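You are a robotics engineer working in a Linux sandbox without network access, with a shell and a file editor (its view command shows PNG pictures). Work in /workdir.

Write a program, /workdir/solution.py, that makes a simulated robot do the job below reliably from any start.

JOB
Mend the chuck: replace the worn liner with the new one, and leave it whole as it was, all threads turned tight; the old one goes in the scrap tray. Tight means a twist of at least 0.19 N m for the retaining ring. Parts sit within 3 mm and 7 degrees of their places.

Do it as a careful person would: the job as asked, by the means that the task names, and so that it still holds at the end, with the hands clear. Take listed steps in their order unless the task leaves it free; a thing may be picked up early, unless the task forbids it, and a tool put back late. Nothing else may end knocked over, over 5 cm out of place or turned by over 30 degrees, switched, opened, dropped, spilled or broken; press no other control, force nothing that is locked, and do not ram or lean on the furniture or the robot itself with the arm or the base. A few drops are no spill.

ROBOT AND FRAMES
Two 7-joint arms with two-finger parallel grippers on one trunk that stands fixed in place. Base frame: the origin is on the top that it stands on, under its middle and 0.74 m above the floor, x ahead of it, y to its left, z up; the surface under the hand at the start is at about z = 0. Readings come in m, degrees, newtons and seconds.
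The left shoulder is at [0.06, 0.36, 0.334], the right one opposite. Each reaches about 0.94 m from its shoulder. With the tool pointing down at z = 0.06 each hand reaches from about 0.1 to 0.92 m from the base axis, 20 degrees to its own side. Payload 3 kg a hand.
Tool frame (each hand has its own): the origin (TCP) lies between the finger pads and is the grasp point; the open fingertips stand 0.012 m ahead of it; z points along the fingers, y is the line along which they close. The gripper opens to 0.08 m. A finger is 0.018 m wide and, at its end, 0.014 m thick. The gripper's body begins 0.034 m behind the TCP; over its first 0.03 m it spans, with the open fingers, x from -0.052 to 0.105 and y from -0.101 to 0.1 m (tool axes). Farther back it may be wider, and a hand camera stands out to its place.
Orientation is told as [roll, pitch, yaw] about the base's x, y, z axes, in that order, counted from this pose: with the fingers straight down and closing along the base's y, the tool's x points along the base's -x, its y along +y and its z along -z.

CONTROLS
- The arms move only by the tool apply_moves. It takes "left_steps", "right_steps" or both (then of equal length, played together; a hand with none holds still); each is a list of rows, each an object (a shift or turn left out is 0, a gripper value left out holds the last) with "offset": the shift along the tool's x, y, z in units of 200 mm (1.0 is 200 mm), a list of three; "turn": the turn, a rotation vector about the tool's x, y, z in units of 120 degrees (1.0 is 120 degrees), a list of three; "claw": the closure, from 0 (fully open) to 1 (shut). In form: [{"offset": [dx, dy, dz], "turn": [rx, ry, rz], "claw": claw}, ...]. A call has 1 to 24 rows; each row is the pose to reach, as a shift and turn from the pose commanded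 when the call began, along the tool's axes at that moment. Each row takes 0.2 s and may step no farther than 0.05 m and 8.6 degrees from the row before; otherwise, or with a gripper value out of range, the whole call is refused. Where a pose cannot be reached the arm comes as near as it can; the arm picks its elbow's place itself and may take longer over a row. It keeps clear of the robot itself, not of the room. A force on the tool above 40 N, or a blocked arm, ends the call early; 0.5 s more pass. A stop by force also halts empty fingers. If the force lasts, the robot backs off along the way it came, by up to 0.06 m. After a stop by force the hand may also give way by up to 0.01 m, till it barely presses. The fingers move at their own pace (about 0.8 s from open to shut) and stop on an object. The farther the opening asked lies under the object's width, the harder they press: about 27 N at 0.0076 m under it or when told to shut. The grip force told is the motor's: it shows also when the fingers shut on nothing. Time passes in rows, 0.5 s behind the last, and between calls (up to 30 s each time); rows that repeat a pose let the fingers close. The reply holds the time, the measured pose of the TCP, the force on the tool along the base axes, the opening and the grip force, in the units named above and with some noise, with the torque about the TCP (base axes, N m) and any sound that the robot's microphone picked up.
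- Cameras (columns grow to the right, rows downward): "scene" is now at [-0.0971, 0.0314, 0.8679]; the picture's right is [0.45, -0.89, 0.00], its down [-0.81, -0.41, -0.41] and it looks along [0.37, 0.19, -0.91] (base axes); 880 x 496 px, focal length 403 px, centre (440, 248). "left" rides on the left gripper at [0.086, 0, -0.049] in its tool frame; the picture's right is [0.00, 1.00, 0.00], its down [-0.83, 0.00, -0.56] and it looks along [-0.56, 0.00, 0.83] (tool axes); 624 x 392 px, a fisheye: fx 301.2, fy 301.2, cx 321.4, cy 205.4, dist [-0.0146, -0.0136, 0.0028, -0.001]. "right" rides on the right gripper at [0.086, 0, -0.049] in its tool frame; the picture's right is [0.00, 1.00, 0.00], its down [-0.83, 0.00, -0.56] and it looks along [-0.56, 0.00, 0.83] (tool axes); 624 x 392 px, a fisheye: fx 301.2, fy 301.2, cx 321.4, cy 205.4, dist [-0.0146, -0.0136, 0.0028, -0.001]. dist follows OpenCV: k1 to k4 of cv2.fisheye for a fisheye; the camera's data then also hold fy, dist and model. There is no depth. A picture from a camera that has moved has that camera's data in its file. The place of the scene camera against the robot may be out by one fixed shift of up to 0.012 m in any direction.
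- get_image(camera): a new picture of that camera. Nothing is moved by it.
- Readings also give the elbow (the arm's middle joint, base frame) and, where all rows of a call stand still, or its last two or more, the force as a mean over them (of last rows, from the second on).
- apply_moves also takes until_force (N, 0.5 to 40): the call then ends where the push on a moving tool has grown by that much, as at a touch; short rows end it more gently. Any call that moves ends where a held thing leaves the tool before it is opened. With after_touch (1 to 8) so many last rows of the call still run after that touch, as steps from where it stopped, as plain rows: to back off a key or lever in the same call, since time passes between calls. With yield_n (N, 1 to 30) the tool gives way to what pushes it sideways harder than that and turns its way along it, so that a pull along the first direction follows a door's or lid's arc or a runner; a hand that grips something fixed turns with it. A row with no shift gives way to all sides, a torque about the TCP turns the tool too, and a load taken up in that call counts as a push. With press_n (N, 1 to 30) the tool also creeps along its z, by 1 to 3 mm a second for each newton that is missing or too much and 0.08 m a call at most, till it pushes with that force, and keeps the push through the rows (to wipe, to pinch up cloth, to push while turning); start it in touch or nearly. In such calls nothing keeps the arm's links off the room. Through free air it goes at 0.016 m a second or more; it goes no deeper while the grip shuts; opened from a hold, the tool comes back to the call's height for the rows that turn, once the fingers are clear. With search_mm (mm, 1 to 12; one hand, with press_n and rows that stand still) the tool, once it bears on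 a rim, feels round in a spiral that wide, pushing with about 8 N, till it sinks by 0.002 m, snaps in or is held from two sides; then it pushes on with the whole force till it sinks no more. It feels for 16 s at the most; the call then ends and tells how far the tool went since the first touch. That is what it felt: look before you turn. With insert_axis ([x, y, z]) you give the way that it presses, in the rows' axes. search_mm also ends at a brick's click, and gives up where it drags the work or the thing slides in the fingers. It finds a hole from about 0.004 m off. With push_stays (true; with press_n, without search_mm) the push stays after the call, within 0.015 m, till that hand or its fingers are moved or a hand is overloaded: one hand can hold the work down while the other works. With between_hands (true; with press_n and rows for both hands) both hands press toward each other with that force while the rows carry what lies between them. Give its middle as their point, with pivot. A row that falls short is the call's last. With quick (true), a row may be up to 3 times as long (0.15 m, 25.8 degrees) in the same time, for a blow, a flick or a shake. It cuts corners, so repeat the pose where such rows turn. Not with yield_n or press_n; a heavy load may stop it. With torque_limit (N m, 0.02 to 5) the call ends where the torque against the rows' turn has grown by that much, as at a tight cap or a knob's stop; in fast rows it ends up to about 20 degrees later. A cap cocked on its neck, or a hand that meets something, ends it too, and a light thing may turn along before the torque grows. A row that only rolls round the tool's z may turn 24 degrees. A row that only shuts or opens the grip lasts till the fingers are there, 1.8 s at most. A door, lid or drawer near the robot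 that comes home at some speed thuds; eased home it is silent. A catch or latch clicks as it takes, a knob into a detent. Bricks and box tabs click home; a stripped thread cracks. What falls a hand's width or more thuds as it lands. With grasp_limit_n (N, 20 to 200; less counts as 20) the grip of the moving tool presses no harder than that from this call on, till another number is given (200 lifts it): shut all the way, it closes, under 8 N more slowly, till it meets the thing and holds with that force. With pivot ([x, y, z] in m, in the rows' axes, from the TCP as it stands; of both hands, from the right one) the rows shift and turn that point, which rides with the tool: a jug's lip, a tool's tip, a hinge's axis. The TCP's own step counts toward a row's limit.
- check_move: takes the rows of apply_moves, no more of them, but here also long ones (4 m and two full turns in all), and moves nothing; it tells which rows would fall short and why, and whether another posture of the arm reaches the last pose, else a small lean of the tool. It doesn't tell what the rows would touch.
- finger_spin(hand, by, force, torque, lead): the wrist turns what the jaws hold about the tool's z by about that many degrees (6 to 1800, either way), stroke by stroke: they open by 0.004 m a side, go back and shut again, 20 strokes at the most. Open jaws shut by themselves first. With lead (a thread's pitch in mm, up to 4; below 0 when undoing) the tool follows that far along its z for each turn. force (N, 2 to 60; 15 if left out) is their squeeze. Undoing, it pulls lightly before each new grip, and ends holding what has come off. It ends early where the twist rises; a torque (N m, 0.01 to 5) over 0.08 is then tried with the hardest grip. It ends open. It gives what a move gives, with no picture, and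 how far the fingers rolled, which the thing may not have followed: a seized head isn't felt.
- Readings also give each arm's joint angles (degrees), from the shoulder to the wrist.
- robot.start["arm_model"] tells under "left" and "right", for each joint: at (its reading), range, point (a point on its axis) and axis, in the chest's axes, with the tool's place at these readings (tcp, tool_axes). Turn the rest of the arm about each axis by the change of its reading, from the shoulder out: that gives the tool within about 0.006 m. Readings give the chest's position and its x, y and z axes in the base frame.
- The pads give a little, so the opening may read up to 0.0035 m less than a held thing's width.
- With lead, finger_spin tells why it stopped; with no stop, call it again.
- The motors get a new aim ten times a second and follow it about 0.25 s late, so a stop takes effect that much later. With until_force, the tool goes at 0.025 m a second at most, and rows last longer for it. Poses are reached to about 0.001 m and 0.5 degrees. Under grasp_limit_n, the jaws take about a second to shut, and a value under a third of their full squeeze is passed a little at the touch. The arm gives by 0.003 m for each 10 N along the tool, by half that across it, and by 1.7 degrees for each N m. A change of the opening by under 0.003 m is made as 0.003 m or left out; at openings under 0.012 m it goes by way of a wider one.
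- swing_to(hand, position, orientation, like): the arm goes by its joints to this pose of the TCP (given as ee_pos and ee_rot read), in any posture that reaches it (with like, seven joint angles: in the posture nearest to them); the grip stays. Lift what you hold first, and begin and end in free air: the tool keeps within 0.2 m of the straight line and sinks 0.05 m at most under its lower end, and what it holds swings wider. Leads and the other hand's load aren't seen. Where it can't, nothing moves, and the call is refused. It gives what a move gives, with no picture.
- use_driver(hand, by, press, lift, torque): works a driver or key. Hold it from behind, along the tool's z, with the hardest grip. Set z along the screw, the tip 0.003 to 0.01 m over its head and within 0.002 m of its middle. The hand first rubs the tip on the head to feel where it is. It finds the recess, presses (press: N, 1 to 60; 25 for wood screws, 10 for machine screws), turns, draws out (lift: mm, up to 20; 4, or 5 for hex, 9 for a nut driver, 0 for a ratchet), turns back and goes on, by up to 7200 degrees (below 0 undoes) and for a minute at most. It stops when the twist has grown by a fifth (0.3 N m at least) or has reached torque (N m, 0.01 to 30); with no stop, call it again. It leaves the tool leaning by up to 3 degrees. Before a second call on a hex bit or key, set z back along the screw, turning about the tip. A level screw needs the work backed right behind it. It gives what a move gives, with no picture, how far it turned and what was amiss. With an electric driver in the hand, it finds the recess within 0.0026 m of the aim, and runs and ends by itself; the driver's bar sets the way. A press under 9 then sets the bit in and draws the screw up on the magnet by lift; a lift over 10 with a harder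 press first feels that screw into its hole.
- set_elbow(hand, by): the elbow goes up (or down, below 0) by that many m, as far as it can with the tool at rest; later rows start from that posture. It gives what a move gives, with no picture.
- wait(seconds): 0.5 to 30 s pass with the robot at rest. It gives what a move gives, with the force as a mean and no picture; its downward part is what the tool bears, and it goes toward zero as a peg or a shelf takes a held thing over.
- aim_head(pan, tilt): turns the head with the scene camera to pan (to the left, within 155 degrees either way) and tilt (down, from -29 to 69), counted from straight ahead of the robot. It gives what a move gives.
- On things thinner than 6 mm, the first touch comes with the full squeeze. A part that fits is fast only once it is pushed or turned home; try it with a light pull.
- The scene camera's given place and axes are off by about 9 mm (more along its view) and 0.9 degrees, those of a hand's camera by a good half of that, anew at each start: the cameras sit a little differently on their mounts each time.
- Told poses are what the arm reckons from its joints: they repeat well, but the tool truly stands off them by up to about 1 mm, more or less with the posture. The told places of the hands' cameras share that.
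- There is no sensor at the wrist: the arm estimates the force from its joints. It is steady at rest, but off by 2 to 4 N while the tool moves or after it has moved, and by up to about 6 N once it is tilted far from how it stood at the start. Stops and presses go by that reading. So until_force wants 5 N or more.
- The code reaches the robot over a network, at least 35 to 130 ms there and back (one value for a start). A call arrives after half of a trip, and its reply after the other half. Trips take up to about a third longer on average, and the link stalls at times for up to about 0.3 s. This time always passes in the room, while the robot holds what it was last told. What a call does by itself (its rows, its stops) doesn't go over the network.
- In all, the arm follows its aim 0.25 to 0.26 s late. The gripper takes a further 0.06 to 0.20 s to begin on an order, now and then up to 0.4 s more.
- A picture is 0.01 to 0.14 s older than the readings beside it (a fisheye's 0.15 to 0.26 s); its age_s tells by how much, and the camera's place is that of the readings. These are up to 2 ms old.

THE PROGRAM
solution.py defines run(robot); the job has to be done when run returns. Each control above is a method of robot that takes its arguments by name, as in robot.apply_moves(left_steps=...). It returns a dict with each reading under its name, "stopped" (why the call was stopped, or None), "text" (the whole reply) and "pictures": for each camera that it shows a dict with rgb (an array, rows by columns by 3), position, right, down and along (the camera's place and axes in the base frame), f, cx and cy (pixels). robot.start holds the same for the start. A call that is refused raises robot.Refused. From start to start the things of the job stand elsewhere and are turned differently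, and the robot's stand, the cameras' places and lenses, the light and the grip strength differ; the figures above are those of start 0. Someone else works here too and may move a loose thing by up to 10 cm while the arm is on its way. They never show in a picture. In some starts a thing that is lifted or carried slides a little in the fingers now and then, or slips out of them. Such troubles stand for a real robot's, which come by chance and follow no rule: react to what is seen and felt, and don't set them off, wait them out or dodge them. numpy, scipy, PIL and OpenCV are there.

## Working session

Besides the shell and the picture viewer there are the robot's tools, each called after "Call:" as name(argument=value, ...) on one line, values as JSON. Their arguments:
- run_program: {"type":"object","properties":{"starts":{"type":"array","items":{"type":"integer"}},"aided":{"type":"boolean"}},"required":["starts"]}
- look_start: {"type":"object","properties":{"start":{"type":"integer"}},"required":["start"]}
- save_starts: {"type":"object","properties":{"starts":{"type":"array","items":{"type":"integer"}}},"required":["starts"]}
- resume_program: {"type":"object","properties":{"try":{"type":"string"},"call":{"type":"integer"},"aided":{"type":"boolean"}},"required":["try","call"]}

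Start 0 reads:
t: 0.0
left_ee_pos: [0.4245, 0.521, 0.3662]
left_ee_rot: [0.0, 0.0, 0.0]
left_ft_force: [0.0, 0.0, 0.0]
left_torque: [0.0, 0.0, 0.0]
left_opening: 0.08
left_grip_force: 0.0
left_joint angles: [-21.4, -27.8, -2.2, 141.5, -1.1, 66.3, -22.9]
left_elbow: [-0.011, 0.336, 0.6519]
right_ee_pos: [0.4852, 0.0024, 0.3564]
right_ee_rot: [0.0, 0.0, 0.0]
right_ft_force: [0.0, 0.0, 0.0]
right_torque: [0.0, 0.0, 0.0]
right_opening: 0.08
right_grip_force: 0.0
right_joint angles: [35.4, 0.9, 5.0, 113.8, -0.1, 65.3, 40.5]
right_elbow: [0.1271, -0.304, 0.6489]
chest position: [-0.0001, 0.0001, 0.3341]
chest axes: [[1.0, 0.0, 0.0], [0.0, 1.0, 0.0], [0.0, 0.0, 1.0]]
head pan, tilt: [26.6, 65.5]
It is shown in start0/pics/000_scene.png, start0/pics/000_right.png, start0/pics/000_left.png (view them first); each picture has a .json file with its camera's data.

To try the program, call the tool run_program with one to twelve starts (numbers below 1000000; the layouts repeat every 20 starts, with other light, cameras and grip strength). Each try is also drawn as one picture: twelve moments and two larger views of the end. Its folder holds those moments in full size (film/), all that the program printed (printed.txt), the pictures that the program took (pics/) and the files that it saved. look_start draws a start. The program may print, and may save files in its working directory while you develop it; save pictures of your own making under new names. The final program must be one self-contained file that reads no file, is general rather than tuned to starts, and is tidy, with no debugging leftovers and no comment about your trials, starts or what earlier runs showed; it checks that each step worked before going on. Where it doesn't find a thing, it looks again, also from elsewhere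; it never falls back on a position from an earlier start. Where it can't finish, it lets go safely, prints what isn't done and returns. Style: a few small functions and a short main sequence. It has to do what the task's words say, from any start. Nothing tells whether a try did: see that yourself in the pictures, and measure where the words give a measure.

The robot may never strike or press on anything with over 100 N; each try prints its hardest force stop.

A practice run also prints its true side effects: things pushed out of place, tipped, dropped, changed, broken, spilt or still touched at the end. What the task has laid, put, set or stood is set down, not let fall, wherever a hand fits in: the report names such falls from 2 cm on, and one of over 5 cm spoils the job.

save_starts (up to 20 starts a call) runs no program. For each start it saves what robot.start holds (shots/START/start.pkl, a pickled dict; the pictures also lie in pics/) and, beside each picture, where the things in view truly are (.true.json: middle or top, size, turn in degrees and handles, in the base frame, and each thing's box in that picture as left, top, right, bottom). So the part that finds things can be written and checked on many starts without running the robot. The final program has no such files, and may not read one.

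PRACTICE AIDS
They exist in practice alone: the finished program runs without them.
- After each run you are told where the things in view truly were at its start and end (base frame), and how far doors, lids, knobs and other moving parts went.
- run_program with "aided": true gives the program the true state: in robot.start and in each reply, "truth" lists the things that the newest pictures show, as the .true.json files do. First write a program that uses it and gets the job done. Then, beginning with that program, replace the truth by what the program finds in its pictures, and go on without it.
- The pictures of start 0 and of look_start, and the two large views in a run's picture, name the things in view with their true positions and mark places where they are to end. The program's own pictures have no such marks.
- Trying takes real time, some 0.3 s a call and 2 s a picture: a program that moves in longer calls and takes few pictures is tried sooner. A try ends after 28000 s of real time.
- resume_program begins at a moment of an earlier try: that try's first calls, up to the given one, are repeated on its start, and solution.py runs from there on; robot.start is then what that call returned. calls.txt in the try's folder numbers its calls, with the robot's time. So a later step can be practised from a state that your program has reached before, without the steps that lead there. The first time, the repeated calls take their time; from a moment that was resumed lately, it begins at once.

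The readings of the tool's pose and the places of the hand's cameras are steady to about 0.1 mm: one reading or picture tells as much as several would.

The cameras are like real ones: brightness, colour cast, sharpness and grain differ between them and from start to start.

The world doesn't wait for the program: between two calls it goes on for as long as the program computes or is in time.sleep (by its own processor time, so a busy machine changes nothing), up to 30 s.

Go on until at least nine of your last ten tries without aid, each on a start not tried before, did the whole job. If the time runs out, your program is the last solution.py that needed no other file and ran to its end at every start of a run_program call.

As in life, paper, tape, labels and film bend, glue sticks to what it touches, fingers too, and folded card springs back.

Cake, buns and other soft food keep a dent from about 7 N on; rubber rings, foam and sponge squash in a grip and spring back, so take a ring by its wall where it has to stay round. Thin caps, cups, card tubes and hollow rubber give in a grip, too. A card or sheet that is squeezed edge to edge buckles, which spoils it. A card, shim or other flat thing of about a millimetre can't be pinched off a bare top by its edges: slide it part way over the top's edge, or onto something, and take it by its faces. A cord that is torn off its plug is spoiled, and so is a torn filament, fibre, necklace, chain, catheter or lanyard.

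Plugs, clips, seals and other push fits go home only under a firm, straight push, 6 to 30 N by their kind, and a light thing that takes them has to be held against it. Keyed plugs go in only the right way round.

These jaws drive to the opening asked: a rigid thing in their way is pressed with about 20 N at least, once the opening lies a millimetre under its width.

```bash
cd /workdir; ls -laR . | head -50; cat start0/pics/*.json
```

```text
.:
total 16
drwxr-xr-x  4 agent agent 4096 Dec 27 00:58 .
drwxr-xr-x 22 root  root  4096 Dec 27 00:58 ..
drwxr-xr-x  2 agent agent 4096 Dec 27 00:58 pics
drwxr-xr-x  3 agent agent 4096 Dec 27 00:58 start0

./pics:
total 8
drwxr-xr-x 2 agent agent 4096 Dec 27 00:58 .
drwxr-xr-x 4 agent agent 4096 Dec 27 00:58 ..

./start0:
total 12
drwxr-xr-x 3 agent agent 4096 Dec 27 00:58 .
drwxr-xr-x 4 agent agent 4096 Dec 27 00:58 ..
drwxr-xr-x 2 agent agent 4096 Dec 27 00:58 pics

./start0/pics:
total 1148
drwxr-xr-x 2 agent agent   4096 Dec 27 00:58 .
drwxr-xr-x 3 agent agent   4096 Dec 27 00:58 ..
-rw-r--r-- 1 agent agent    270 Jan  1  1970 000_left.json
-rw-r--r-- 1 agent agent 269812 Jan  1  1970 000_left.png
-rw-r--r-- 1 agent agent    270 Jan  1  1970 000_right.json
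-rw-r--r-- 1 agent agent 361052 Jan  1  1970 000_right.png
-rw-r--r-- 1 agent agent    195 Jan  1  1970 000_scene.json
-rw-r--r-- 1 agent agent 518087 Jan  1  1970 000_scene.png
{"position": [0.338, 0.5205, 0.4149], "right": [0.0002, 1.0, 0.0007], "down": [0.8271, -0.0006, 0.5622], "along": [0.5622, 0.0005, -0.8271], "f": 301.2, "cx": 321.4, "cy": 205.4, "fy": 301.2, "dist": [-0.0146, -0.0136, 0.0028, -0.001], "model": "fisheye", "age_s": 0.19}{"position": [0.3994, 0.002, 0.4059], "right": [0.0011, 1.0, -0.0], "down": [0.8273, -0.0009, 0.5617], "along": [0.5617, -0.0006, -0.8273], "f": 301.2, "cx": 321.4, "cy": 205.4, "fy": 301.2, "dist": [-0.0146, -0.0136, 0.0028, -0.001], "model": "fisheye", "age_s": 0.215}{"position": [-0.0971, 0.0314, 0.8679], "right": [0.447, -0.8945, 0.0], "down": [-0.814, -0.4068, -0.4147], "along": [0.3709, 0.1853, -0.91], "f": 402.6, "cx": 440.0, "cy": 248.0, "age_s": 0.099}
```

View /workdir/start0/pics/000_scene.png

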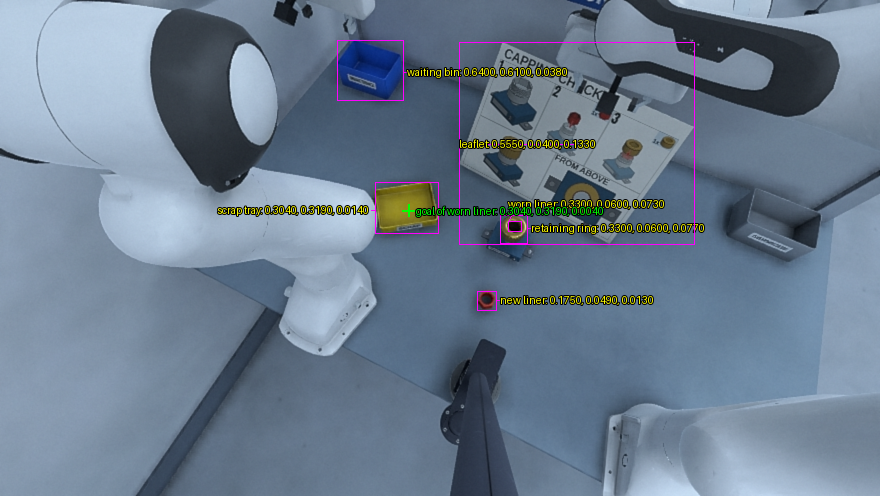

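View /workdir/start0/pics/000_right.png

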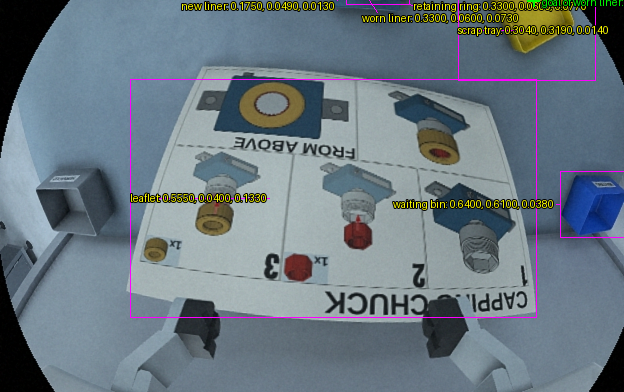

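View /workdir/start0/pics/000_left.png

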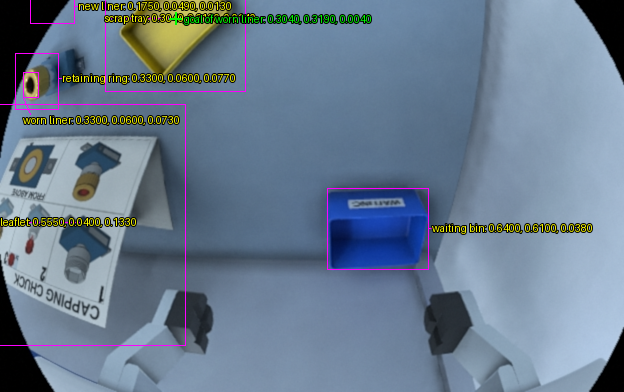

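Call:
save_starts(starts=[0,1,2,3,4,5,6,7,8,9,10,11,12,13,14,15,16,17,18,19])

```text
shots/0: start.pkl, pics/000_scene.true.json, pics/000_right.true.json, pics/000_left.true.json
shots/1: start.pkl, pics/000_scene.true.json, pics/000_right.true.json, pics/000_left.true.json
shots/2: start.pkl, pics/000_scene.true.json, pics/000_right.true.json, pics/000_left.true.json
shots/3: start.pkl, pics/000_scene.true.json, pics/000_right.true.json, pics/000_left.true.json
shots/4: start.pkl, pics/000_scene.true.json, pics/000_right.true.json, pics/000_left.true.json
shots/5: start.pkl, pics/000_scene.true.json, pics/000_right.true.json, pics/000_left.true.json
shots/6: start.pkl, pics/000_scene.true.json, pics/000_right.true.json, pics/000_left.true.json
shots/7: start.pkl, pics/000_scene.true.json, pics/000_right.true.json, pics/000_left.true.json
shots/8: start.pkl, pics/000_scene.true.json, pics/000_right.true.json, pics/000_left.true.json
shots/9: start.pkl, pics/000_scene.true.json, pics/000_right.true.json, pics/000_left.true.json
shots/10: start.pkl, pics/000_scene.true.json, pics/000_right.true.json, pics/000_left.true.json
shots/11: start.pkl, pics/000_scene.true.json, pics/000_right.true.json, pics/000_left.true.json
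shots/12: start.pkl, pics/000_scene.true.json, pics/000_right.true.json, pics/000_left.true.json
shots/13: start.pkl, pics/000_scene.true.json, pics/000_right.true.json, pics/000_left.true.json
shots/14: start.pkl, pics/000_scene.true.json, pics/000_right.true.json, pics/000_left.true.json
shots/15: start.pkl, pics/000_scene.true.json, pics/000_right.true.json, pics/000_left.true.json
shots/16: start.pkl, pics/000_scene.true.json, pics/000_right.true.json, pics/000_left.true.json
shots/17: start.pkl, pics/000_scene.true.json, pics/000_right.true.json, pics/000_left.true.json
shots/18: start.pkl, pics/000_scene.true.json, pics/000_right.true.json, pics/000_left.true.json
shots/19: start.pkl, pics/000_scene.true.json, pics/000_right.true.json, pics/000_left.true.json
```

```bash
cd /workdir; python3 -c "import sys,cv2,scipy,numpy;print(sys.version,cv2.__version__,scipy.__version__,numpy.__version__)"; nproc; free -g; pip list 2>/dev/null | head -50
```

```text
3.13.15 (main, Aug  5 2026, 12:25:43) [GCC 15.3.0] 4.12.0 1.16.1 2.3.5
2
               total        used        free      shared  buff/cache   available
Mem:               3           0           3           0           0           3
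Swap:              0           0           0
```

```bash
cd /workdir; cat shots/0/pics/000_scene.true.json; echo; python3 -c "
import pickle,json
d=pickle.load(open('shots/0/start.pkl','rb'))
for k,v in d.items():
    if k=='pictures':
        for c,p in v.items(): print(c,{a:(b if a!='rgb' else b.shape) for a,b in p.items()})
    else: print(k,repr(v))
"
```

```text
{"time_s": 0.0, "things": [{"name": "new liner", "centre": [0.175, 0.049, 0.013], "size": [0.034, 0.039, 0.026], "yaw": 94.0, "tilt": 0, "foot_top_z": [0.0, 0.026], "box": [477, 291, 496, 310]}, {"name": "retaining ring", "centre": [0.33, 0.06, 0.077], "size": [0.056, 0.056, 0.029], "yaw": -90.0, "tilt": 0, "foot_top_z": [0.062, 0.091], "box": [500, 215, 527, 243]}, {"name": "worn liner", "centre": [0.33, 0.06, 0.073], "size": [0.034, 0.039, 0.026], "yaw": -90.0, "tilt": 0, "foot_top_z": [0.06, 0.086], "box": [508, 221, 521, 231]}, {"name": "scrap tray", "top": [0.304, 0.319, 0.004], "size": [0.124, 0.094], "yaw": -53.0}, {"name": "leaflet", "centre": [0.555, 0.04, 0.133], "size": [0.42, 0.193, 0.265], "yaw": -97.0, "tilt": 0, "foot_top_z": [0.0, 0.265], "box": [459, 42, 694, 244]}, {"name": "waiting bin", "centre": [0.64, 0.61, 0.038], "size": [0.15, 0.105, 0.075], "yaw": -87.0, "tilt": 0, "foot_top_z": [0.0, 0.075], "box": [337, 40, 403, 100]}, {"name": "scrap tray", "centre": [0.304, 0.319, 0.014], "size": [0.14, 0.11, 0.028], "yaw": -53.0, "tilt": 0, "foot_top_z": [0.0, 0.028], "box": [375, 182, 438, 233]}]}
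stopped None
text 't: 0.0\nleft_ee_pos: [0.4245, 0.521, 0.3662]\nleft_ee_rot: [0.0, 0.0, 0.0]\nleft_ft_force: [0.0, 0.0, 0.0]\nleft_torque: [0.0, 0.0, 0.0]\nleft_opening: 0.08\nleft_grip_force: 0.0\nleft_joint angles: [-21.4, -27.8, -2.2, 141.5, -1.1, 66.3, -22.9]\nleft_elbow: [-0.011, 0.336, 0.6519]\nright_ee_pos: [0.4852, 0.0024, 0.3564]\nright_ee_rot: [0.0, 0.0, 0.0]\nright_ft_force: [0.0, 0.0, 0.0]\nright_torque: [0.0, 0.0, 0.0]\nright_opening: 0.08\nright_grip_force: 0.0\nright_joint angles: [35.4, 0.9, 5.0, 113.8, -0.1, 65.3, 40.5]\nright_elbow: [0.1271, -0.304, 0.6489]\nchest position: [-0.0001, 0.0001, 0.3341]\nchest axes: [[1.0, 0.0, 0.0], [0.0, 1.0, 0.0], [0.0, 0.0, 1.0]]\nhead pan, tilt: [26.6, 65.5]'
t 0.0
left_ee_pos [0.4245, 0.521, 0.3662]
left_ee_rot [0.0, 0.0, 0.0]
left_ft_force [0.0, 0.0, 0.0]
left_torque [0.0, 0.0, 0.0]
left_opening 0.08
left_grip_force 0.0
left_joint angles [-21.4, -27.8, -2.2, 141.5, -1.1, 66.3, -22.9]
left_elbow [-0.011, 0.336, 0.6519]
right_ee_pos [0.4852, 0.0024, 0.3564]
right_ee_rot [0.0, 0.0, 0.0]
right_ft_force [0.0, 0.0, 0.0]
right_torque [0.0, 0.0, 0.0]
right_opening 0.08
right_grip_force 0.0
right_joint angles [35.4, 0.9, 5.0, 113.8, -0.1, 65.3, 40.5]
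right_elbow [0.1271, -0.304, 0.6489]
chest position [-0.0001, 0.0001, 0.3341]
chest axes [[1.0, 0.0, 0.0], [0.0, 1.0, 0.0], [0.0, 0.0, 1.0]]
head pan, tilt [26.6, 65.5]
scene {'position': array([-0.0971,  0.0314,  0.8679]), 'right': array([ 0.447 , -0.8945,  0.    ]), 'down': array([-0.814 , -0.4068, -0.4147]), 'along': array([ 0.3709,  0.1853, -0.91  ]), 'f': 402.6, 'cx': 440.0, 'cy': 248.0, 'age_s': 0.099, 'rgb': (496, 880, 3)}
right {'position': array([0.3994, 0.002 , 0.4059]), 'right': array([ 0.0011,  1.    , -0.    ]), 'down': array([ 0.8273, -0.0009,  0.5617]), 'along': array([ 5.617e-01, -6.000e-04, -8.273e-01]), 'f': 301.2, 'cx': 321.4, 'cy': 205.4, 'fy': 301.2, 'dist': array([-0.0146, -0.0136,  0.0028, -0.001 ]), 'model': 'fisheye', 'age_s': 0.215, 'rgb': (392, 624, 3)}
left {'position': array([0.338 , 0.5205, 0.4149]), 'right': array([2.e-04, 1.e+00, 7.e-04]), 'down': array([ 8.271e-01, -6.000e-04,  5.622e-01]), 'along': array([ 5.622e-01,  5.000e-04, -8.271e-01]), 'f': 301.2, 'cx': 321.4, 'cy': 205.4, 'fy': 301.2, 'dist': array([-0.0146, -0.0136,  0.0028, -0.001 ]), 'model': 'fisheye', 'age_s': 0.19, 'rgb': (392, 624, 3)}
arm_model {'left': {'at': [-21.43, -27.82, -2.16, 141.48, -1.12, 66.29, -22.88], 'range': [[-164.0, 164.0], [-99.0, 99.0], [-164.0, 164.0], [6.0, 174.0], [-164.0, 164.0], [-33.0, 179.0], [-209.0, 119.0]], 'point': [[0.06, 0.36, 0.0], [0.06, 0.36, 0.0], [-0.0773, 0.3061, 0.2795], [-0.0105, 0.3357, 0.318], [0.3433, 0.4868, 0.2393], [0.3433, 0.4868, 0.2393], [0.4245, 0.5211, 0.1324]], 'axis': [[0.0, 0.0, -1.0], [-0.3653, 0.9309, 0.0], [0.4344, 0.1705, -0.8844], [-0.3961, 0.9181, -0.0176], [-0.8437, -0.3563, 0.4016], [-0.3889, 0.9213, 0.0003], [-0.0005, -0.0005, 1.0]], 'slides': [False, False, False, False, False, False, False], 'tcp': [0.4245,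 0.5211, 0.0324], 'tool_axes': [[-1.0, -0.0001, -0.0005], [-0.0001, 1.0, 0.0005], [0.0005, 0.0005, -1.0]]}, 'right': {'at': [35.44, 0.9, 5.02, 113.78, -0.09, 65.34, 40.53], 'range': [[-164.0, 164.0], [-99.0, 99.0], [-164.0, 164.0], [6.0, 174.0], [-164.0, 164.0], [-33.0, 179.0], [-209.0, 119.0]], 'point': [[0.06, -0.36, 0.0], [0.06, -0.36, 0.0], [0.064, -0.3571, 0.316], [0.1268, -0.3036, 0.3147], [0.4184, -0.0547, 0.2294], [0.4184, -0.0547, 0.2294], [0.4853, 0.0024, 0.1223]], 'axis': [[0.0, 0.0, 1.0], [-0.5798, 0.8147, 0.0], [0.0128, 0.0091, 0.9999], [-0.6489, 0.7609, 0.0014], [0.691, 0.5901, -0.4175], [-0.6494, 0.7605, 0.0], [-0.0002, -0.0001, -1.0]], 'slides': [False, False, False, False, False, False, False], 'tcp': [0.4853, 0.0024, 0.0223], 'tool_axes': [[-1.0, 0.0007, 0.0002], [0.0007, 1.0, -0.0001], [-0.0002, -0.0001, -1.0]]}}
```

```bash
cd /workdir; python3 -c "
import pickle,json
for s in range(20):
    d=pickle.load(open(f'shots/{s}/start.pkl','rb'))
    print(s,d['left_ee_pos'],d['right_ee_pos'],d.get('head pan, tilt'), d['pictures']['scene']['position'],d['pictures']['scene']['f'])
    t=json.load(open(f'shots/{s}/pics/000_scene.true.json'))
    t = t if isinstance(t,list) else t.get('things',t)
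    for x in t: print('    ',x)
"
```

```text
0 [0.4245, 0.521, 0.3662] [0.4852, 0.0024, 0.3564] [26.6, 65.5] [-0.0971  0.0314  0.8679] 402.6
     {'name': 'new liner', 'centre': [0.175, 0.049, 0.013], 'size': [0.034, 0.039, 0.026], 'yaw': 94.0, 'tilt': 0, 'foot_top_z': [0.0, 0.026], 'box': [477, 291, 496, 310]}
     {'name': 'retaining ring', 'centre': [0.33, 0.06, 0.077], 'size': [0.056, 0.056, 0.029], 'yaw': -90.0, 'tilt': 0, 'foot_top_z': [0.062, 0.091], 'box': [500, 215, 527, 243]}
     {'name': 'worn liner', 'centre': [0.33, 0.06, 0.073], 'size': [0.034, 0.039, 0.026], 'yaw': -90.0, 'tilt': 0, 'foot_top_z': [0.06, 0.086], 'box': [508, 221, 521, 231]}
     {'name': 'scrap tray', 'top': [0.304, 0.319, 0.004], 'size': [0.124, 0.094], 'yaw': -53.0}
     {'name': 'leaflet', 'centre': [0.555, 0.04, 0.133], 'size': [0.42, 0.193, 0.265], 'yaw': -97.0, 'tilt': 0, 'foot_top_z': [0.0, 0.265], 'box': [459, 42, 694, 244]}
     {'name': 'waiting bin', 'centre': [0.64, 0.61, 0.038], 'size': [0.15, 0.105, 0.075], 'yaw': -87.0, 'tilt': 0, 'foot_top_z': [0.0, 0.075], 'box': [337, 40, 403, 100]}
     {'name': 'scrap tray', 'centre': [0.304, 0.319, 0.014], 'size': [0.14, 0.11, 0.028], 'yaw': -53.0, 'tilt': 0, 'foot_top_z': [0.0, 0.028], 'box': [375, 182, 438, 233]}
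1 [0.6671, 0.1403, 0.3655] [0.3946, -0.3305, 0.2814] [-18.5, 67.8] [-0.0969 -0.0212  0.8652] 369.0
     {'name': 'new liner', 'centre': [0.231, -0.244, 0.013], 'size': [0.034, 0.039, 0.026], 'yaw': 7.0, 'tilt': 0, 'foot_top_z': [0.0, 0.026], 'box': [478, 226, 493, 244]}
     {'name': 'retaining ring', 'centre': [0.18, -0.04, 0.077], 'size': [0.056, 0.056, 0.029], 'yaw': -90.0, 'tilt': 0, 'foot_top_z': [0.062, 0.091], 'box': [400, 255, 425, 282]}
     {'name': 'worn liner', 'centre': [0.18, -0.04, 0.073], 'size': [0.034, 0.039, 0.026], 'yaw': -90.0, 'tilt': 0, 'foot_top_z': [0.06, 0.086], 'box': [406, 261, 419, 271]}
     {'name': 'scrap tray', 'top': [0.177, 0.135, 0.004], 'size': [0.124, 0.094], 'yaw': -61.0}
     {'name': 'serviced bin', 'centre': [0.482, -0.58, 0.038], 'size': [0.15, 0.105, 0.075], 'yaw': -92.0, 'tilt': 0, 'foot_top_z': [0.0, 0.075], 'box': [532, 92, 602, 149]}
     {'name': 'leaflet', 'centre': [0.448, 0.053, 0.133], 'size': [0.42, 0.193, 0.265], 'yaw': -91.0, 'tilt': 0, 'foot_top_z': [0.0, 0.265], 'box': [219, 91, 438, 251]}
2 [0.522, 0.1645, 0.332] [0.5115, -0.3093, 0.2713] [-8.3, 60.9] [-0.0831 -0.0113  0.8738] 300.2
     {'name': 'new liner', 'centre': [0.21, -0.113, 0.013], 'size': [0.034, 0.039, 0.026], 'yaw': -5.0, 'tilt': 0, 'foot_top_z': [0.0, 0.026], 'box': [453, 291, 467, 305]}
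     {'name': 'retaining ring', 'centre': [0.33, -0.09, 0.077], 'size': [0.056, 0.056, 0.029], 'yaw': -90.0, 'tilt': 0, 'foot_top_z': [0.062, 0.091], 'box': [437, 244, 456, 265]}
     {'name': 'worn liner', 'centre': [0.33, -0.09, 0.073], 'size': [0.034, 0.039, 0.026], 'yaw': -90.0, 'tilt': 0, 'foot_top_z': [0.06, 0.086], 'box': [441, 248, 451, 255]}
     {'name': 'scrap tray', 'top': [0.31, 0.068, 0.004], 'size': [0.124, 0.094], 'yaw': -114.0}
     {'name': 'leaflet', 'centre': [0.584, 0.034, 0.133], 'size': [0.42, 0.193, 0.265], 'yaw': -76.0, 'tilt': 0, 'foot_top_z': [0.0, 0.265], 'box': [311, 119, 465, 248]}
     {'name': 'scrap tray', 'centre': [0.31, 0.068, 0.014], 'size': [0.14, 0.11, 0.028], 'yaw': -114.0, 'tilt': 0, 'foot_top_z': [0.0, 0.028], 'box': [369, 255, 423, 299]}
     {'name': 'serviced bin', 'centre': [0.632, -0.63, 0.038], 'size': [0.15, 0.105, 0.075], 'yaw': -92.0, 'tilt': 0, 'foot_top_z': [0.0, 0.075], 'box': [550, 150, 604, 188]}
     {'name': 'waiting bin', 'centre': [0.64, 0.46, 0.038], 'size': [0.15, 0.105, 0.075], 'yaw': -87.0, 'tilt': 0, 'foot_top_z': [0.0, 0.075], 'box': [244, 182, 300, 225]}
3 [0.5705, 0.0734, 0.3163] [0.417, -0.4006, 0.3493] [-7.4, 68.5] [-0.0953 -0.0084  0.8643] 336.4
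     {'name': 'new liner', 'centre': [0.184, -0.154, 0.013], 'size': [0.034, 0.039, 0.026], 'yaw': -124.0, 'tilt': 0, 'foot_top_z': [0.0, 0.026], 'box': [480, 257, 496, 272]}
     {'name': 'retaining ring', 'centre': [0.28, -0.09, 0.077], 'size': [0.056, 0.056, 0.029], 'yaw': -90.0, 'tilt': 0, 'foot_top_z': [0.062, 0.091], 'box': [448, 212, 470, 236]}
     {'name': 'worn liner', 'centre': [0.28, -0.09, 0.073], 'size': [0.034, 0.039, 0.026], 'yaw': -90.0, 'tilt': 0, 'foot_top_z': [0.06, 0.086], 'box': [454, 217, 465, 225]}
     {'name': 'scrap tray', 'top': [0.194, 0.07, 0.004], 'size': [0.124, 0.094], 'yaw': -95.0}
     {'name': 'leaflet', 'centre': [0.571, -0.133, 0.133], 'size': [0.42, 0.193, 0.265], 'yaw': -85.0, 'tilt': 0, 'foot_top_z': [0.0, 0.265], 'box': [372, 46, 540, 188]}
     {'name': 'serviced bin', 'centre': [0.582, -0.63, 0.038], 'size': [0.15, 0.105, 0.075], 'yaw': -92.0, 'tilt': 0, 'foot_top_z': [0.0, 0.075], 'box': [588, 97, 656, 144]}
4 [0.5261, 0.1707, 0.3457] [0.4738, -0.2273, 0.2877] [16.6, 68.6] [-0.0976  0.0186  0.8642] 340.2
     {'name': 'new liner', 'centre': [0.365, -0.089, 0.013], 'size': [0.034, 0.039, 0.026], 'yaw': 85.0, 'tilt': 0, 'foot_top_z': [0.0, 0.026], 'box': [520, 208, 535, 224]}
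     {'name': 'retaining ring', 'centre': [0.28, -0.04, 0.077], 'size': [0.056, 0.056, 0.029], 'yaw': -90.0, 'tilt': 0, 'foot_top_z': [0.062, 0.091], 'box': [495, 217, 519, 242]}
     {'name': 'worn liner', 'centre': [0.28, -0.04, 0.073], 'size': [0.034, 0.039, 0.026], 'yaw': -90.0, 'tilt': 0, 'foot_top_z': [0.06, 0.086], 'box': [502, 222, 514, 231]}
     {'name': 'scrap tray', 'top': [0.185, 0.154, 0.004], 'size': [0.124, 0.094], 'yaw': -77.0}
     {'name': 'leaflet', 'centre': [0.551, 0.02, 0.133], 'size': [0.42, 0.193, 0.265], 'yaw': -93.0, 'tilt': 0, 'foot_top_z': [0.0, 0.265], 'box': [427, 49, 607, 202]}
5 [0.5769, 0.0286, 0.312] [0.4784, -0.4954, 0.3737] [-18.0, 64.4] [-0.0913 -0.0222  0.8693] 326.2
     {'name': 'new liner', 'centre': [0.326, -0.04, 0.013], 'size': [0.034, 0.039, 0.026], 'yaw': 93.0, 'tilt': 0, 'foot_top_z': [0.0, 0.026], 'box': [398, 245, 412, 260]}
     {'name': 'retaining ring', 'centre': [0.28, -0.14, 0.077], 'size': [0.056, 0.056, 0.029], 'yaw': -90.0, 'tilt': 0, 'foot_top_z': [0.062, 0.091], 'box': [433, 236, 454, 258]}
     {'name': 'worn liner', 'centre': [0.28, -0.14, 0.073], 'size': [0.034, 0.039, 0.026], 'yaw': -90.0, 'tilt': 0, 'foot_top_z': [0.06, 0.086], 'box': [438, 240, 449, 247]}
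     {'name': 'scrap tray', 'top': [0.13, -0.102, 0.004], 'size': [0.124, 0.094], 'yaw': -103.0}
     {'name': 'leaflet', 'centre': [0.526, -0.238, 0.133], 'size': [0.42, 0.193, 0.265], 'yaw': -109.0, 'tilt': 0, 'foot_top_z': [0.0, 0.265], 'box': [369, 104, 532, 209]}
     {'name': 'serviced bin', 'centre': [0.582, -0.68, 0.038], 'size': [0.15, 0.105, 0.075], 'yaw': -92.0, 'tilt': 0, 'foot_top_z': [0.0, 0.075], 'box': [538, 108, 598, 154]}
6 [0.5831, 0.1452, 0.3591] [0.5657, -0.2727, 0.3485] [12.1, 66.1] [-0.0921  0.0146  0.8673] 377.3
     {'name': 'new liner', 'centre': [0.434, -0.053, 0.013], 'size': [0.034, 0.039, 0.026], 'yaw': 116.0, 'tilt': 0, 'foot_top_z': [0.0, 0.026], 'box': [500, 195, 517, 212]}
     {'name': 'retaining ring', 'centre': [0.33, -0.09, 0.077], 'size': [0.056, 0.056, 0.029], 'yaw': -90.0, 'tilt': 0, 'foot_top_z': [0.062, 0.091], 'box': [510, 217, 536, 245]}
     {'name': 'worn liner', 'centre': [0.33, -0.09, 0.073], 'size': [0.034, 0.039, 0.026], 'yaw': -90.0, 'tilt': 0, 'foot_top_z': [0.06, 0.086], 'box': [518, 223, 530, 234]}
     {'name': 'scrap tray', 'top': [0.238, 0.082, 0.004], 'size': [0.124, 0.094], 'yaw': -52.0}
     {'name': 'leaflet', 'centre': [0.627, -0.071, 0.133], 'size': [0.42, 0.193, 0.265], 'yaw': -85.0, 'tilt': 0, 'foot_top_z': [0.0, 0.265], 'box': [444, 40, 648, 185]}
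7 [0.5844, 0.007, 0.3705] [0.4968, -0.3916, 0.3181] [-1.2, 69.0] [-0.0956 -0.0013  0.8638] 331.4
     {'name': 'new liner', 'centre': [0.142, -0.226, 0.013], 'size': [0.034, 0.039, 0.026], 'yaw': 89.0, 'tilt': 0, 'foot_top_z': [0.0, 0.026], 'box': [512, 270, 527, 286]}
     {'name': 'retaining ring', 'centre': [0.23, -0.09, 0.077], 'size': [0.056, 0.056, 0.029], 'yaw': -90.0, 'tilt': 0, 'foot_top_z': [0.062, 0.091], 'box': [458, 228, 480, 252]}
     {'name': 'worn liner', 'centre': [0.23, -0.09, 0.073], 'size': [0.034, 0.039, 0.026], 'yaw': -90.0, 'tilt': 0, 'foot_top_z': [0.06, 0.086], 'box': [464, 233, 475, 241]}
     {'name': 'scrap tray', 'top': [0.255, 0.143, 0.004], 'size': [0.124, 0.094], 'yaw': -114.0}
     {'name': 'leaflet', 'centre': [0.456, -0.214, 0.133], 'size': [0.42, 0.193, 0.265], 'yaw': -86.0, 'tilt': 0, 'foot_top_z': [0.0, 0.265], 'box': [431, 92, 607, 213]}
     {'name': 'serviced bin', 'centre': [0.532, -0.63, 0.038], 'size': [0.15, 0.105, 0.075], 'yaw': -92.0, 'tilt': 0, 'foot_top_z': [0.0, 0.075], 'box': [607, 127, 676, 171]}
8 [0.4828, 0.0496, 0.3725] [0.5225, -0.3973, 0.3081] [-2.2, 66.6] [-0.0915 -0.0026  0.8666] 353.7
     {'name': 'new liner', 'centre': [0.285, -0.236, 0.013], 'size': [0.034, 0.039, 0.026], 'yaw': 76.0, 'tilt': 0, 'foot_top_z': [0.0, 0.026], 'box': [514, 235, 529, 252]}
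     {'name': 'retaining ring', 'centre': [0.33, -0.09, 0.077], 'size': [0.056, 0.056, 0.029], 'yaw': -90.0, 'tilt': 0, 'foot_top_z': [0.062, 0.091], 'box': [455, 206, 478, 231]}
     {'name': 'worn liner', 'centre': [0.33, -0.09, 0.073], 'size': [0.034, 0.039, 0.026], 'yaw': -90.0, 'tilt': 0, 'foot_top_z': [0.06, 0.086], 'box': [461, 211, 473, 219]}
     {'name': 'scrap tray', 'top': [0.222, 0.076, 0.004], 'size': [0.124, 0.094], 'yaw': -70.0}
     {'name': 'leaflet', 'centre': [0.584, -0.108, 0.133], 'size': [0.42, 0.193, 0.265], 'yaw': -105.0, 'tilt': 0, 'foot_top_z': [0.0, 0.265], 'box': [388, 60, 568, 195]}
     {'name': 'serviced bin', 'centre': [0.632, -0.63, 0.038], 'size': [0.15, 0.105, 0.075], 'yaw': -92.0, 'tilt': 0, 'foot_top_z': [0.0, 0.075], 'box': [608, 107, 678, 152]}
     {'name': 'scrap tray', 'centre': [0.222, 0.076, 0.014], 'size': [0.14, 0.11, 0.028], 'yaw': -70.0, 'tilt': 0, 'foot_top_z': [0.0, 0.028], 'box': [368, 240, 435, 299]}
9 [0.5831, 0.2123, 0.332] [0.5548, -0.3201, 0.3093] [8.5, 65.2] [-0.0899  0.0105  0.8684] 373.4
     {'name': 'new liner', 'centre': [0.411, -0.063, 0.013], 'size': [0.034, 0.039, 0.026], 'yaw': 45.0, 'tilt': 0, 'foot_top_z': [0.0, 0.026], 'box': [491, 202, 507, 219]}
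     {'name': 'retaining ring', 'centre': [0.33, -0.09, 0.077], 'size': [0.056, 0.056, 0.029], 'yaw': -90.0, 'tilt': 0, 'foot_top_z': [0.062, 0.091], 'box': [499, 216, 525, 242]}
     {'name': 'worn liner', 'centre': [0.33, -0.09, 0.073], 'size': [0.034, 0.039, 0.026], 'yaw': -90.0, 'tilt': 0, 'foot_top_z': [0.06, 0.086], 'box': [506, 221, 519, 231]}
     {'name': 'scrap tray', 'top': [0.242, 0.145, 0.004], 'size': [0.124, 0.094], 'yaw': -98.0}
     {'name': 'leaflet', 'centre': [0.601, 0.005, 0.133], 'size': [0.42, 0.193, 0.265], 'yaw': -99.0, 'tilt': 0, 'foot_top_z': [0.0, 0.265], 'box': [397, 40, 589, 197]}
     {'name': 'waiting bin', 'centre': [0.64, 0.46, 0.038], 'size': [0.15, 0.105, 0.075], 'yaw': -87.0, 'tilt': 0, 'foot_top_z': [0.0, 0.075], 'box': [287, 93, 353, 142]}
     {'name': 'serviced bin', 'centre': [0.632, -0.63, 0.038], 'size': [0.15, 0.105, 0.075], 'yaw': -92.0, 'tilt': 0, 'foot_top_z': [0.0, 0.075], 'box': [682, 129, 763, 184]}
10 [0.554, 0.0843, 0.3114] [0.4744, -0.3657, 0.2698] [-2.9, 63.0] [-0.0858 -0.0037  0.8711] 332.5
     {'name': 'new liner', 'centre': [0.416, -0.13, 0.013], 'size': [0.034, 0.039, 0.026], 'yaw': -176.0, 'tilt': 0, 'foot_top_z': [0.0, 0.026], 'box': [476, 215, 490, 230]}
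     {'name': 'retaining ring', 'centre': [0.33, -0.14, 0.077], 'size': [0.056, 0.056, 0.029], 'yaw': -90.0, 'tilt': 0, 'foot_top_z': [0.062, 0.091], 'box': [481, 227, 503, 250]}
     {'name': 'worn liner', 'centre': [0.33, -0.14, 0.073], 'size': [0.034, 0.039, 0.026], 'yaw': -90.0, 'tilt': 0, 'foot_top_z': [0.06, 0.086], 'box': [487, 232, 498, 239]}
     {'name': 'scrap tray', 'top': [0.332, 0.083, 0.004], 'size': [0.124, 0.094], 'yaw': -65.0}
     {'name': 'leaflet', 'centre': [0.579, -0.18, 0.133], 'size': [0.42, 0.193, 0.265], 'yaw': -90.0, 'tilt': 0, 'foot_top_z': [0.0, 0.265], 'box': [424, 97, 579, 207]}
     {'name': 'scrap tray', 'centre': [0.332, 0.083, 0.014], 'size': [0.14, 0.11, 0.028], 'yaw': -65.0, 'tilt': 0, 'foot_top_z': [0.0, 0.028], 'box': [380, 224, 440, 277]}
     {'name': 'serviced bin', 'centre': [0.632, -0.68, 0.038], 'size': [0.15, 0.105, 0.075], 'yaw': -92.0, 'tilt': 0, 'foot_top_z': [0.0, 0.075], 'box': [622, 134, 688, 175]}
     {'name': 'waiting bin', 'centre': [0.64, 0.41, 0.038], 'size': [0.15, 0.105, 0.075], 'yaw': -87.0, 'tilt': 0, 'foot_top_z': [0.0, 0.075], 'box': [278, 141, 337, 184]}
11 [0.5597, 0.2885, 0.2862] [0.6332, -0.1896, 0.3218] [22.5, 65.4] [-0.0949  0.027   0.8681] 343.3
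     {'name': 'new liner', 'centre': [0.312, -0.107, 0.013], 'size': [0.034, 0.039, 0.026], 'yaw': 104.0, 'tilt': 0, 'foot_top_z': [0.0, 0.026], 'box': [542, 267, 558, 284]}
     {'name': 'retaining ring', 'centre': [0.33, 0.01, 0.077], 'size': [0.056, 0.056, 0.029], 'yaw': -90.0, 'tilt': 0, 'foot_top_z': [0.062, 0.091], 'box': [503, 232, 527, 256]}
     {'name': 'worn liner', 'centre': [0.33, 0.01, 0.073], 'size': [0.034, 0.039, 0.026], 'yaw': -90.0, 'tilt': 0, 'foot_top_z': [0.06, 0.086], 'box': [510, 237, 521, 246]}
     {'name': 'scrap tray', 'top': [0.256, 0.267, 0.004], 'size': [0.124, 0.094], 'yaw': -124.0}
     {'name': 'leaflet', 'centre': [0.556, -0.019, 0.133], 'size': [0.42, 0.193, 0.265], 'yaw': -86.0, 'tilt': 0, 'foot_top_z': [0.0, 0.265], 'box': [466, 95, 667, 242]}
     {'name': 'waiting bin', 'centre': [0.64, 0.56, 0.038], 'size': [0.15, 0.105, 0.075], 'yaw': -87.0, 'tilt': 0, 'foot_top_z': [0.0, 0.075], 'box': [352, 88, 408, 137]}
     {'name': 'scrap tray', 'centre': [0.256, 0.267, 0.014], 'size': [0.14, 0.11, 0.028], 'yaw': -124.0, 'tilt': 0, 'foot_top_z': [0.0, 0.028], 'box': [384, 215, 443, 274]}
12 [0.475, 0.3594, 0.3564] [0.5513, -0.0955, 0.2882] [21.0, 59.0] [-0.0848  0.029   0.8765] 323.2
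     {'name': 'new liner', 'centre': [0.29, -0.138, 0.013], 'size': [0.034, 0.039, 0.026], 'yaw': -110.0, 'tilt': 0, 'foot_top_z': [0.0, 0.026], 'box': [530, 312, 546, 327]}
     {'name': 'retaining ring', 'centre': [0.33, 0.11, 0.077], 'size': [0.056, 0.056, 0.029], 'yaw': -90.0, 'tilt': 0, 'foot_top_z': [0.062, 0.091], 'box': [449, 258, 469, 280]}
     {'name': 'worn liner', 'centre': [0.33, 0.11, 0.073], 'size': [0.034, 0.039, 0.026], 'yaw': -90.0, 'tilt': 0, 'foot_top_z': [0.06, 0.086], 'box': [454, 262, 464, 269]}
     {'name': 'scrap tray', 'top': [0.238, 0.217, 0.004], 'size': [0.124, 0.094], 'yaw': -72.0}
     {'name': 'leaflet', 'centre': [0.574, 0.129, 0.133], 'size': [0.42, 0.193, 0.265], 'yaw': -85.0, 'tilt': 0, 'foot_top_z': [0.0, 0.265], 'box': [407, 130, 564, 255]}
     {'name': 'serviced bin', 'centre': [0.632, -0.43, 0.038], 'size': [0.15, 0.105, 0.075], 'yaw': -92.0, 'tilt': 0, 'foot_top_z': [0.0, 0.075], 'box': [624, 221, 691, 275]}
     {'name': 'scrap tray', 'centre': [0.238, 0.217, 0.014], 'size': [0.14, 0.11, 0.028], 'yaw': -72.0, 'tilt': 0, 'foot_top_z': [0.0, 0.028], 'box': [385, 273, 437, 314]}
13 [0.5775, 0.3393, 0.3622] [0.5875, -0.1625, 0.2939] [46.9, 68.8] [-0.1157  0.0474  0.864 ] 311.0
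     {'name': 'new liner', 'centre': [0.301, 0.033, 0.013], 'size': [0.034, 0.039, 0.026], 'yaw': 59.0, 'tilt': 0, 'foot_top_z': [0.0, 0.026], 'box': [542, 254, 558, 269]}
     {'name': 'retaining ring', 'centre': [0.23, -0.04, 0.077], 'size': [0.056, 0.056, 0.029], 'yaw': -90.0, 'tilt': 0, 'foot_top_z': [0.062, 0.091], 'box': [550, 280, 575, 304]}
     {'name': 'worn liner', 'centre': [0.23, -0.04, 0.073], 'size': [0.034, 0.039, 0.026], 'yaw': -90.0, 'tilt': 0, 'foot_top_z': [0.06, 0.086], 'box': [559, 285, 570, 296]}
     {'name': 'scrap tray', 'top': [0.209, 0.212, 0.004], 'size': [0.124, 0.094], 'yaw': -73.0}
     {'name': 'leaflet', 'centre': [0.497, -0.006, 0.133], 'size': [0.42, 0.193, 0.265], 'yaw': -105.0, 'tilt': 0, 'foot_top_z': [0.0, 0.265], 'box': [534, 107, 749, 305]}
     {'name': 'waiting bin', 'centre': [0.54, 0.51, 0.038], 'size': [0.15, 0.105, 0.075], 'yaw': -87.0, 'tilt': 0, 'foot_top_z': [0.0, 0.075], 'box': [460, 87, 516, 143]}
14 [0.5066, 0.2743, 0.3155] [0.653, -0.1719, 0.3381] [7.8, 67.1] [-0.093   0.0093  0.8659] 370.7
     {'name': 'new liner', 'centre': [0.271, -0.155, 0.013], 'size': [0.034, 0.039, 0.026], 'yaw': 140.0, 'tilt': 0, 'foot_top_z': [0.0, 0.026], 'box': [516, 245, 533, 262]}
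     {'name': 'retaining ring', 'centre': [0.33, 0.01, 0.077], 'size': [0.056, 0.056, 0.029], 'yaw': -90.0, 'tilt': 0, 'foot_top_z': [0.062, 0.091], 'box': [451, 199, 474, 224]}
     {'name': 'worn liner', 'centre': [0.33, 0.01, 0.073], 'size': [0.034, 0.039, 0.026], 'yaw': -90.0, 'tilt': 0, 'foot_top_z': [0.06, 0.086], 'box': [457, 204, 469, 212]}
     {'name': 'scrap tray', 'top': [0.204, 0.199, 0.004], 'size': [0.124, 0.094], 'yaw': -53.0}
     {'name': 'leaflet', 'centre': [0.582, 0.047, 0.133], 'size': [0.42, 0.193, 0.265], 'yaw': -79.0, 'tilt': 0, 'foot_top_z': [0.0, 0.265], 'box': [370, 48, 556, 175]}
     {'name': 'waiting bin', 'centre': [0.64, 0.56, 0.038], 'size': [0.15, 0.105, 0.075], 'yaw': -87.0, 'tilt': 0, 'foot_top_z': [0.0, 0.075], 'box': [250, 74, 318, 124]}
     {'name': 'scrap tray', 'centre': [0.204, 0.199, 0.014], 'size': [0.14, 0.11, 0.028], 'yaw': -53.0, 'tilt': 0, 'foot_top_z': [0.0, 0.028], 'box': [342, 227, 413, 290]}
15 [0.5314, 0.1752, 0.2733] [0.5465, -0.2181, 0.3348] [9.9, 66.7] [-0.0927  0.0118  0.8665] 386.1
     {'name': 'new liner', 'centre': [0.222, -0.048, 0.013], 'size': [0.034, 0.039, 0.026], 'yaw': -31.0, 'tilt': 0, 'foot_top_z': [0.0, 0.026], 'box': [479, 272, 496, 291]}
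     {'name': 'retaining ring', 'centre': [0.33, -0.09, 0.077], 'size': [0.056, 0.056, 0.029], 'yaw': -90.0, 'tilt': 0, 'foot_top_z': [0.062, 0.091], 'box': [501, 217, 528, 244]}
     {'name': 'worn liner', 'centre': [0.33, -0.09, 0.073], 'size': [0.034, 0.039, 0.026], 'yaw': -90.0, 'tilt': 0, 'foot_top_z': [0.06, 0.086], 'box': [509, 223, 522, 233]}
     {'name': 'scrap tray', 'top': [0.255, 0.159, 0.004], 'size': [0.124, 0.094], 'yaw': -73.0}
     {'name': 'leaflet', 'centre': [0.59, 0.003, 0.133], 'size': [0.42, 0.193, 0.265], 'yaw': -98.0, 'tilt': 0, 'foot_top_z': [0.0, 0.265], 'box': [400, 48, 602, 203]}
     {'name': 'scrap tray', 'centre': [0.255, 0.159, 0.014], 'size': [0.14, 0.11, 0.028], 'yaw': -73.0, 'tilt': 0, 'foot_top_z': [0.0, 0.028], 'box': [371, 228, 434, 281]}
     {'name': 'waiting bin', 'centre': [0.64, 0.46, 0.038], 'size': [0.15, 0.105, 0.075], 'yaw': -87.0, 'tilt': 0, 'foot_top_z': [0.0, 0.075], 'box': [288, 81, 356, 133]}
16 [0.4631, 0.3094, 0.3635] [0.5783, -0.0775, 0.3518] [3.7, 65.9] [-0.0903  0.0044  0.8675] 326.3
     {'name': 'new liner', 'centre': [0.39, 0.084, 0.013], 'size': [0.034, 0.039, 0.026], 'yaw': 18.0, 'tilt': 0, 'foot_top_z': [0.0, 0.026], 'box': [416, 206, 429, 221]}
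     {'name': 'retaining ring', 'centre': [0.33, 0.01, 0.077], 'size': [0.056, 0.056, 0.029], 'yaw': -90.0, 'tilt': 0, 'foot_top_z': [0.062, 0.091], 'box': [436, 211, 457, 233]}
     {'name': 'worn liner', 'centre': [0.33, 0.01, 0.073], 'size': [0.034, 0.039, 0.026], 'yaw': -90.0, 'tilt': 0, 'foot_top_z': [0.06, 0.086], 'box': [441, 215, 452, 222]}
     {'name': 'scrap tray', 'top': [0.277, 0.239, 0.004], 'size': [0.124, 0.094], 'yaw': -123.0}
     {'name': 'leaflet', 'centre': [0.552, -0.006, 0.133], 'size': [0.42, 0.193, 0.265], 'yaw': -97.0, 'tilt': 0, 'foot_top_z': [0.0, 0.265], 'box': [382, 80, 546, 208]}
     {'name': 'scrap tray', 'centre': [0.277, 0.239, 0.014], 'size': [0.14, 0.11, 0.028], 'yaw': -123.0, 'tilt': 0, 'foot_top_z': [0.0, 0.028], 'box': [333, 217, 395, 273]}
17 [0.5791, 0.2183, 0.2848] [0.5754, -0.2038, 0.349] [-15.4, 70.0] [-0.0995 -0.0167  0.8627] 369.8
     {'name': 'new liner', 'centre': [0.133, -0.25, 0.013], 'size': [0.034, 0.039, 0.026], 'yaw': -10.0, 'tilt': 0, 'foot_top_z': [0.0, 0.026], 'box': [500, 245, 518, 262]}
     {'name': 'retaining ring', 'centre': [0.23, 0.01, 0.077], 'size': [0.056, 0.056, 0.029], 'yaw': -90.0, 'tilt': 0, 'foot_top_z': [0.062, 0.091], 'box': [379, 221, 404, 247]}
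     {'name': 'worn liner', 'centre': [0.23, 0.01, 0.073], 'size': [0.034, 0.039, 0.026], 'yaw': -90.0, 'tilt': 0, 'foot_top_z': [0.06, 0.086], 'box': [385, 226, 397, 236]}
     {'name': 'scrap tray', 'top': [0.221, 0.216, 0.004], 'size': [0.124, 0.094], 'yaw': -102.0}
     {'name': 'leaflet', 'centre': [0.479, -0.013, 0.133], 'size': [0.42, 0.193, 0.265], 'yaw': -70.0, 'tilt': 0, 'foot_top_z': [0.0, 0.265], 'box': [258, 26, 467, 226]}
     {'name': 'waiting bin', 'centre': [0.54, 0.56, 0.038], 'size': [0.15, 0.105, 0.075], 'yaw': -87.0, 'tilt': 0, 'foot_top_z': [0.0, 0.075], 'box': [108, 149, 193, 213]}
18 [0.4515, 0.4976, 0.3472] [0.5566, -0.0194, 0.3554] [26.6, 62.4] [-0.0927  0.0338  0.8718] 299.2
     {'name': 'new liner', 'centre': [0.281, 0.149, 0.013], 'size': [0.034, 0.039, 0.026], 'yaw': 7.0, 'tilt': 0, 'foot_top_z': [0.0, 0.026], 'box': [457, 257, 470, 272]}
     {'name': 'retaining ring', 'centre': [0.33, 0.06, 0.077], 'size': [0.056, 0.056, 0.029], 'yaw': -90.0, 'tilt': 0, 'foot_top_z': [0.062, 0.091], 'box': [489, 244, 510, 265]}
     {'name': 'worn liner', 'centre': [0.33, 0.06, 0.073], 'size': [0.034, 0.039, 0.026], 'yaw': -90.0, 'tilt': 0, 'foot_top_z': [0.06, 0.086], 'box': [495, 249, 505, 256]}
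     {'name': 'scrap tray', 'top': [0.322, 0.281, 0.004], 'size': [0.124, 0.094], 'yaw': -72.0}
     {'name': 'leaflet', 'centre': [0.584, -0.074, 0.133], 'size': [0.42, 0.193, 0.265], 'yaw': -83.0, 'tilt': 0, 'foot_top_z': [0.0, 0.265], 'box': [493, 133, 681, 264]}
     {'name': 'waiting bin', 'centre': [0.64, 0.61, 0.038], 'size': [0.15, 0.105, 0.075], 'yaw': -87.0, 'tilt': 0, 'foot_top_z': [0.0, 0.075], 'box': [370, 115, 419, 158]}
     {'name': 'scrap tray', 'centre': [0.322, 0.281, 0.014], 'size': [0.14, 0.11, 0.028], 'yaw': -72.0, 'tilt': 0, 'foot_top_z': [0.0, 0.028], 'box': [408, 219, 455, 256]}
19 [0.5559, -0.065, 0.3137] [0.4704, -0.46, 0.3086] [-8.9, 59.7] [-0.0815 -0.0123  0.8755] 379.8
     {'name': 'new liner', 'centre': [0.215, -0.297, 0.013], 'size': [0.034, 0.039, 0.026], 'yaw': 53.0, 'tilt': 0, 'foot_top_z': [0.0, 0.026], 'box': [528, 295, 546, 313]}
     {'name': 'retaining ring', 'centre': [0.28, -0.09, 0.077], 'size': [0.056, 0.056, 0.029], 'yaw': -90.0, 'tilt': 0, 'foot_top_z': [0.062, 0.091], 'box': [436, 268, 460, 295]}
     {'name': 'worn liner', 'centre': [0.28, -0.09, 0.073], 'size': [0.034, 0.039, 0.026], 'yaw': -90.0, 'tilt': 0, 'foot_top_z': [0.06, 0.086], 'box': [442, 274, 454, 282]}
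     {'name': 'scrap tray', 'top': [0.155, 0.015, 0.004], 'size': [0.124, 0.094], 'yaw': -104.0}
     {'name': 'leaflet', 'centre': [0.521, -0.054, 0.133], 'size': [0.42, 0.193, 0.265], 'yaw': -99.0, 'tilt': 0, 'foot_top_z': [0.0, 0.265], 'box': [320, 130, 507, 248]}
     {'name': 'serviced bin', 'centre': [0.582, -0.63, 0.038], 'size': [0.15, 0.105, 0.075], 'yaw': -92.0, 'tilt': 0, 'foot_top_z': [0.0, 0.075], 'box': [577, 142, 647, 191]}
```

```bash
cd /workdir; mkdir -p view; python3 -c "
import pickle,json,cv2,numpy as np
ims=[]
for s in range(20):
    d=pickle.load(open(f'shots/{s}/start.pkl','rb'))
    im=d['pictures']['scene']['rgb'][:,:,::-1].copy()
    cv2.putText(im,str(s),(10,30),0,1,(0,0,255),2)
    ims.append(im)
for k in range(0,20,4):
    cv2.imwrite(f'view/scenes{k}.png',np.vstack([np.hstack(ims[k:k+2]),np.hstack(ims[k+2:k+4])]))
d=pickle.load(open(f'shots/0/start.pkl','rb'))
im=d['pictures']['right']['rgb'][:,:,::-1]
cv2.imwrite('view/leaf.png',cv2.resize(im[50:330,120:550][::-1,::-1],None,fx=3.5,fy=3.5,interpolation=cv2.INTER_CUBIC))
"
```

```text
(no output)
```

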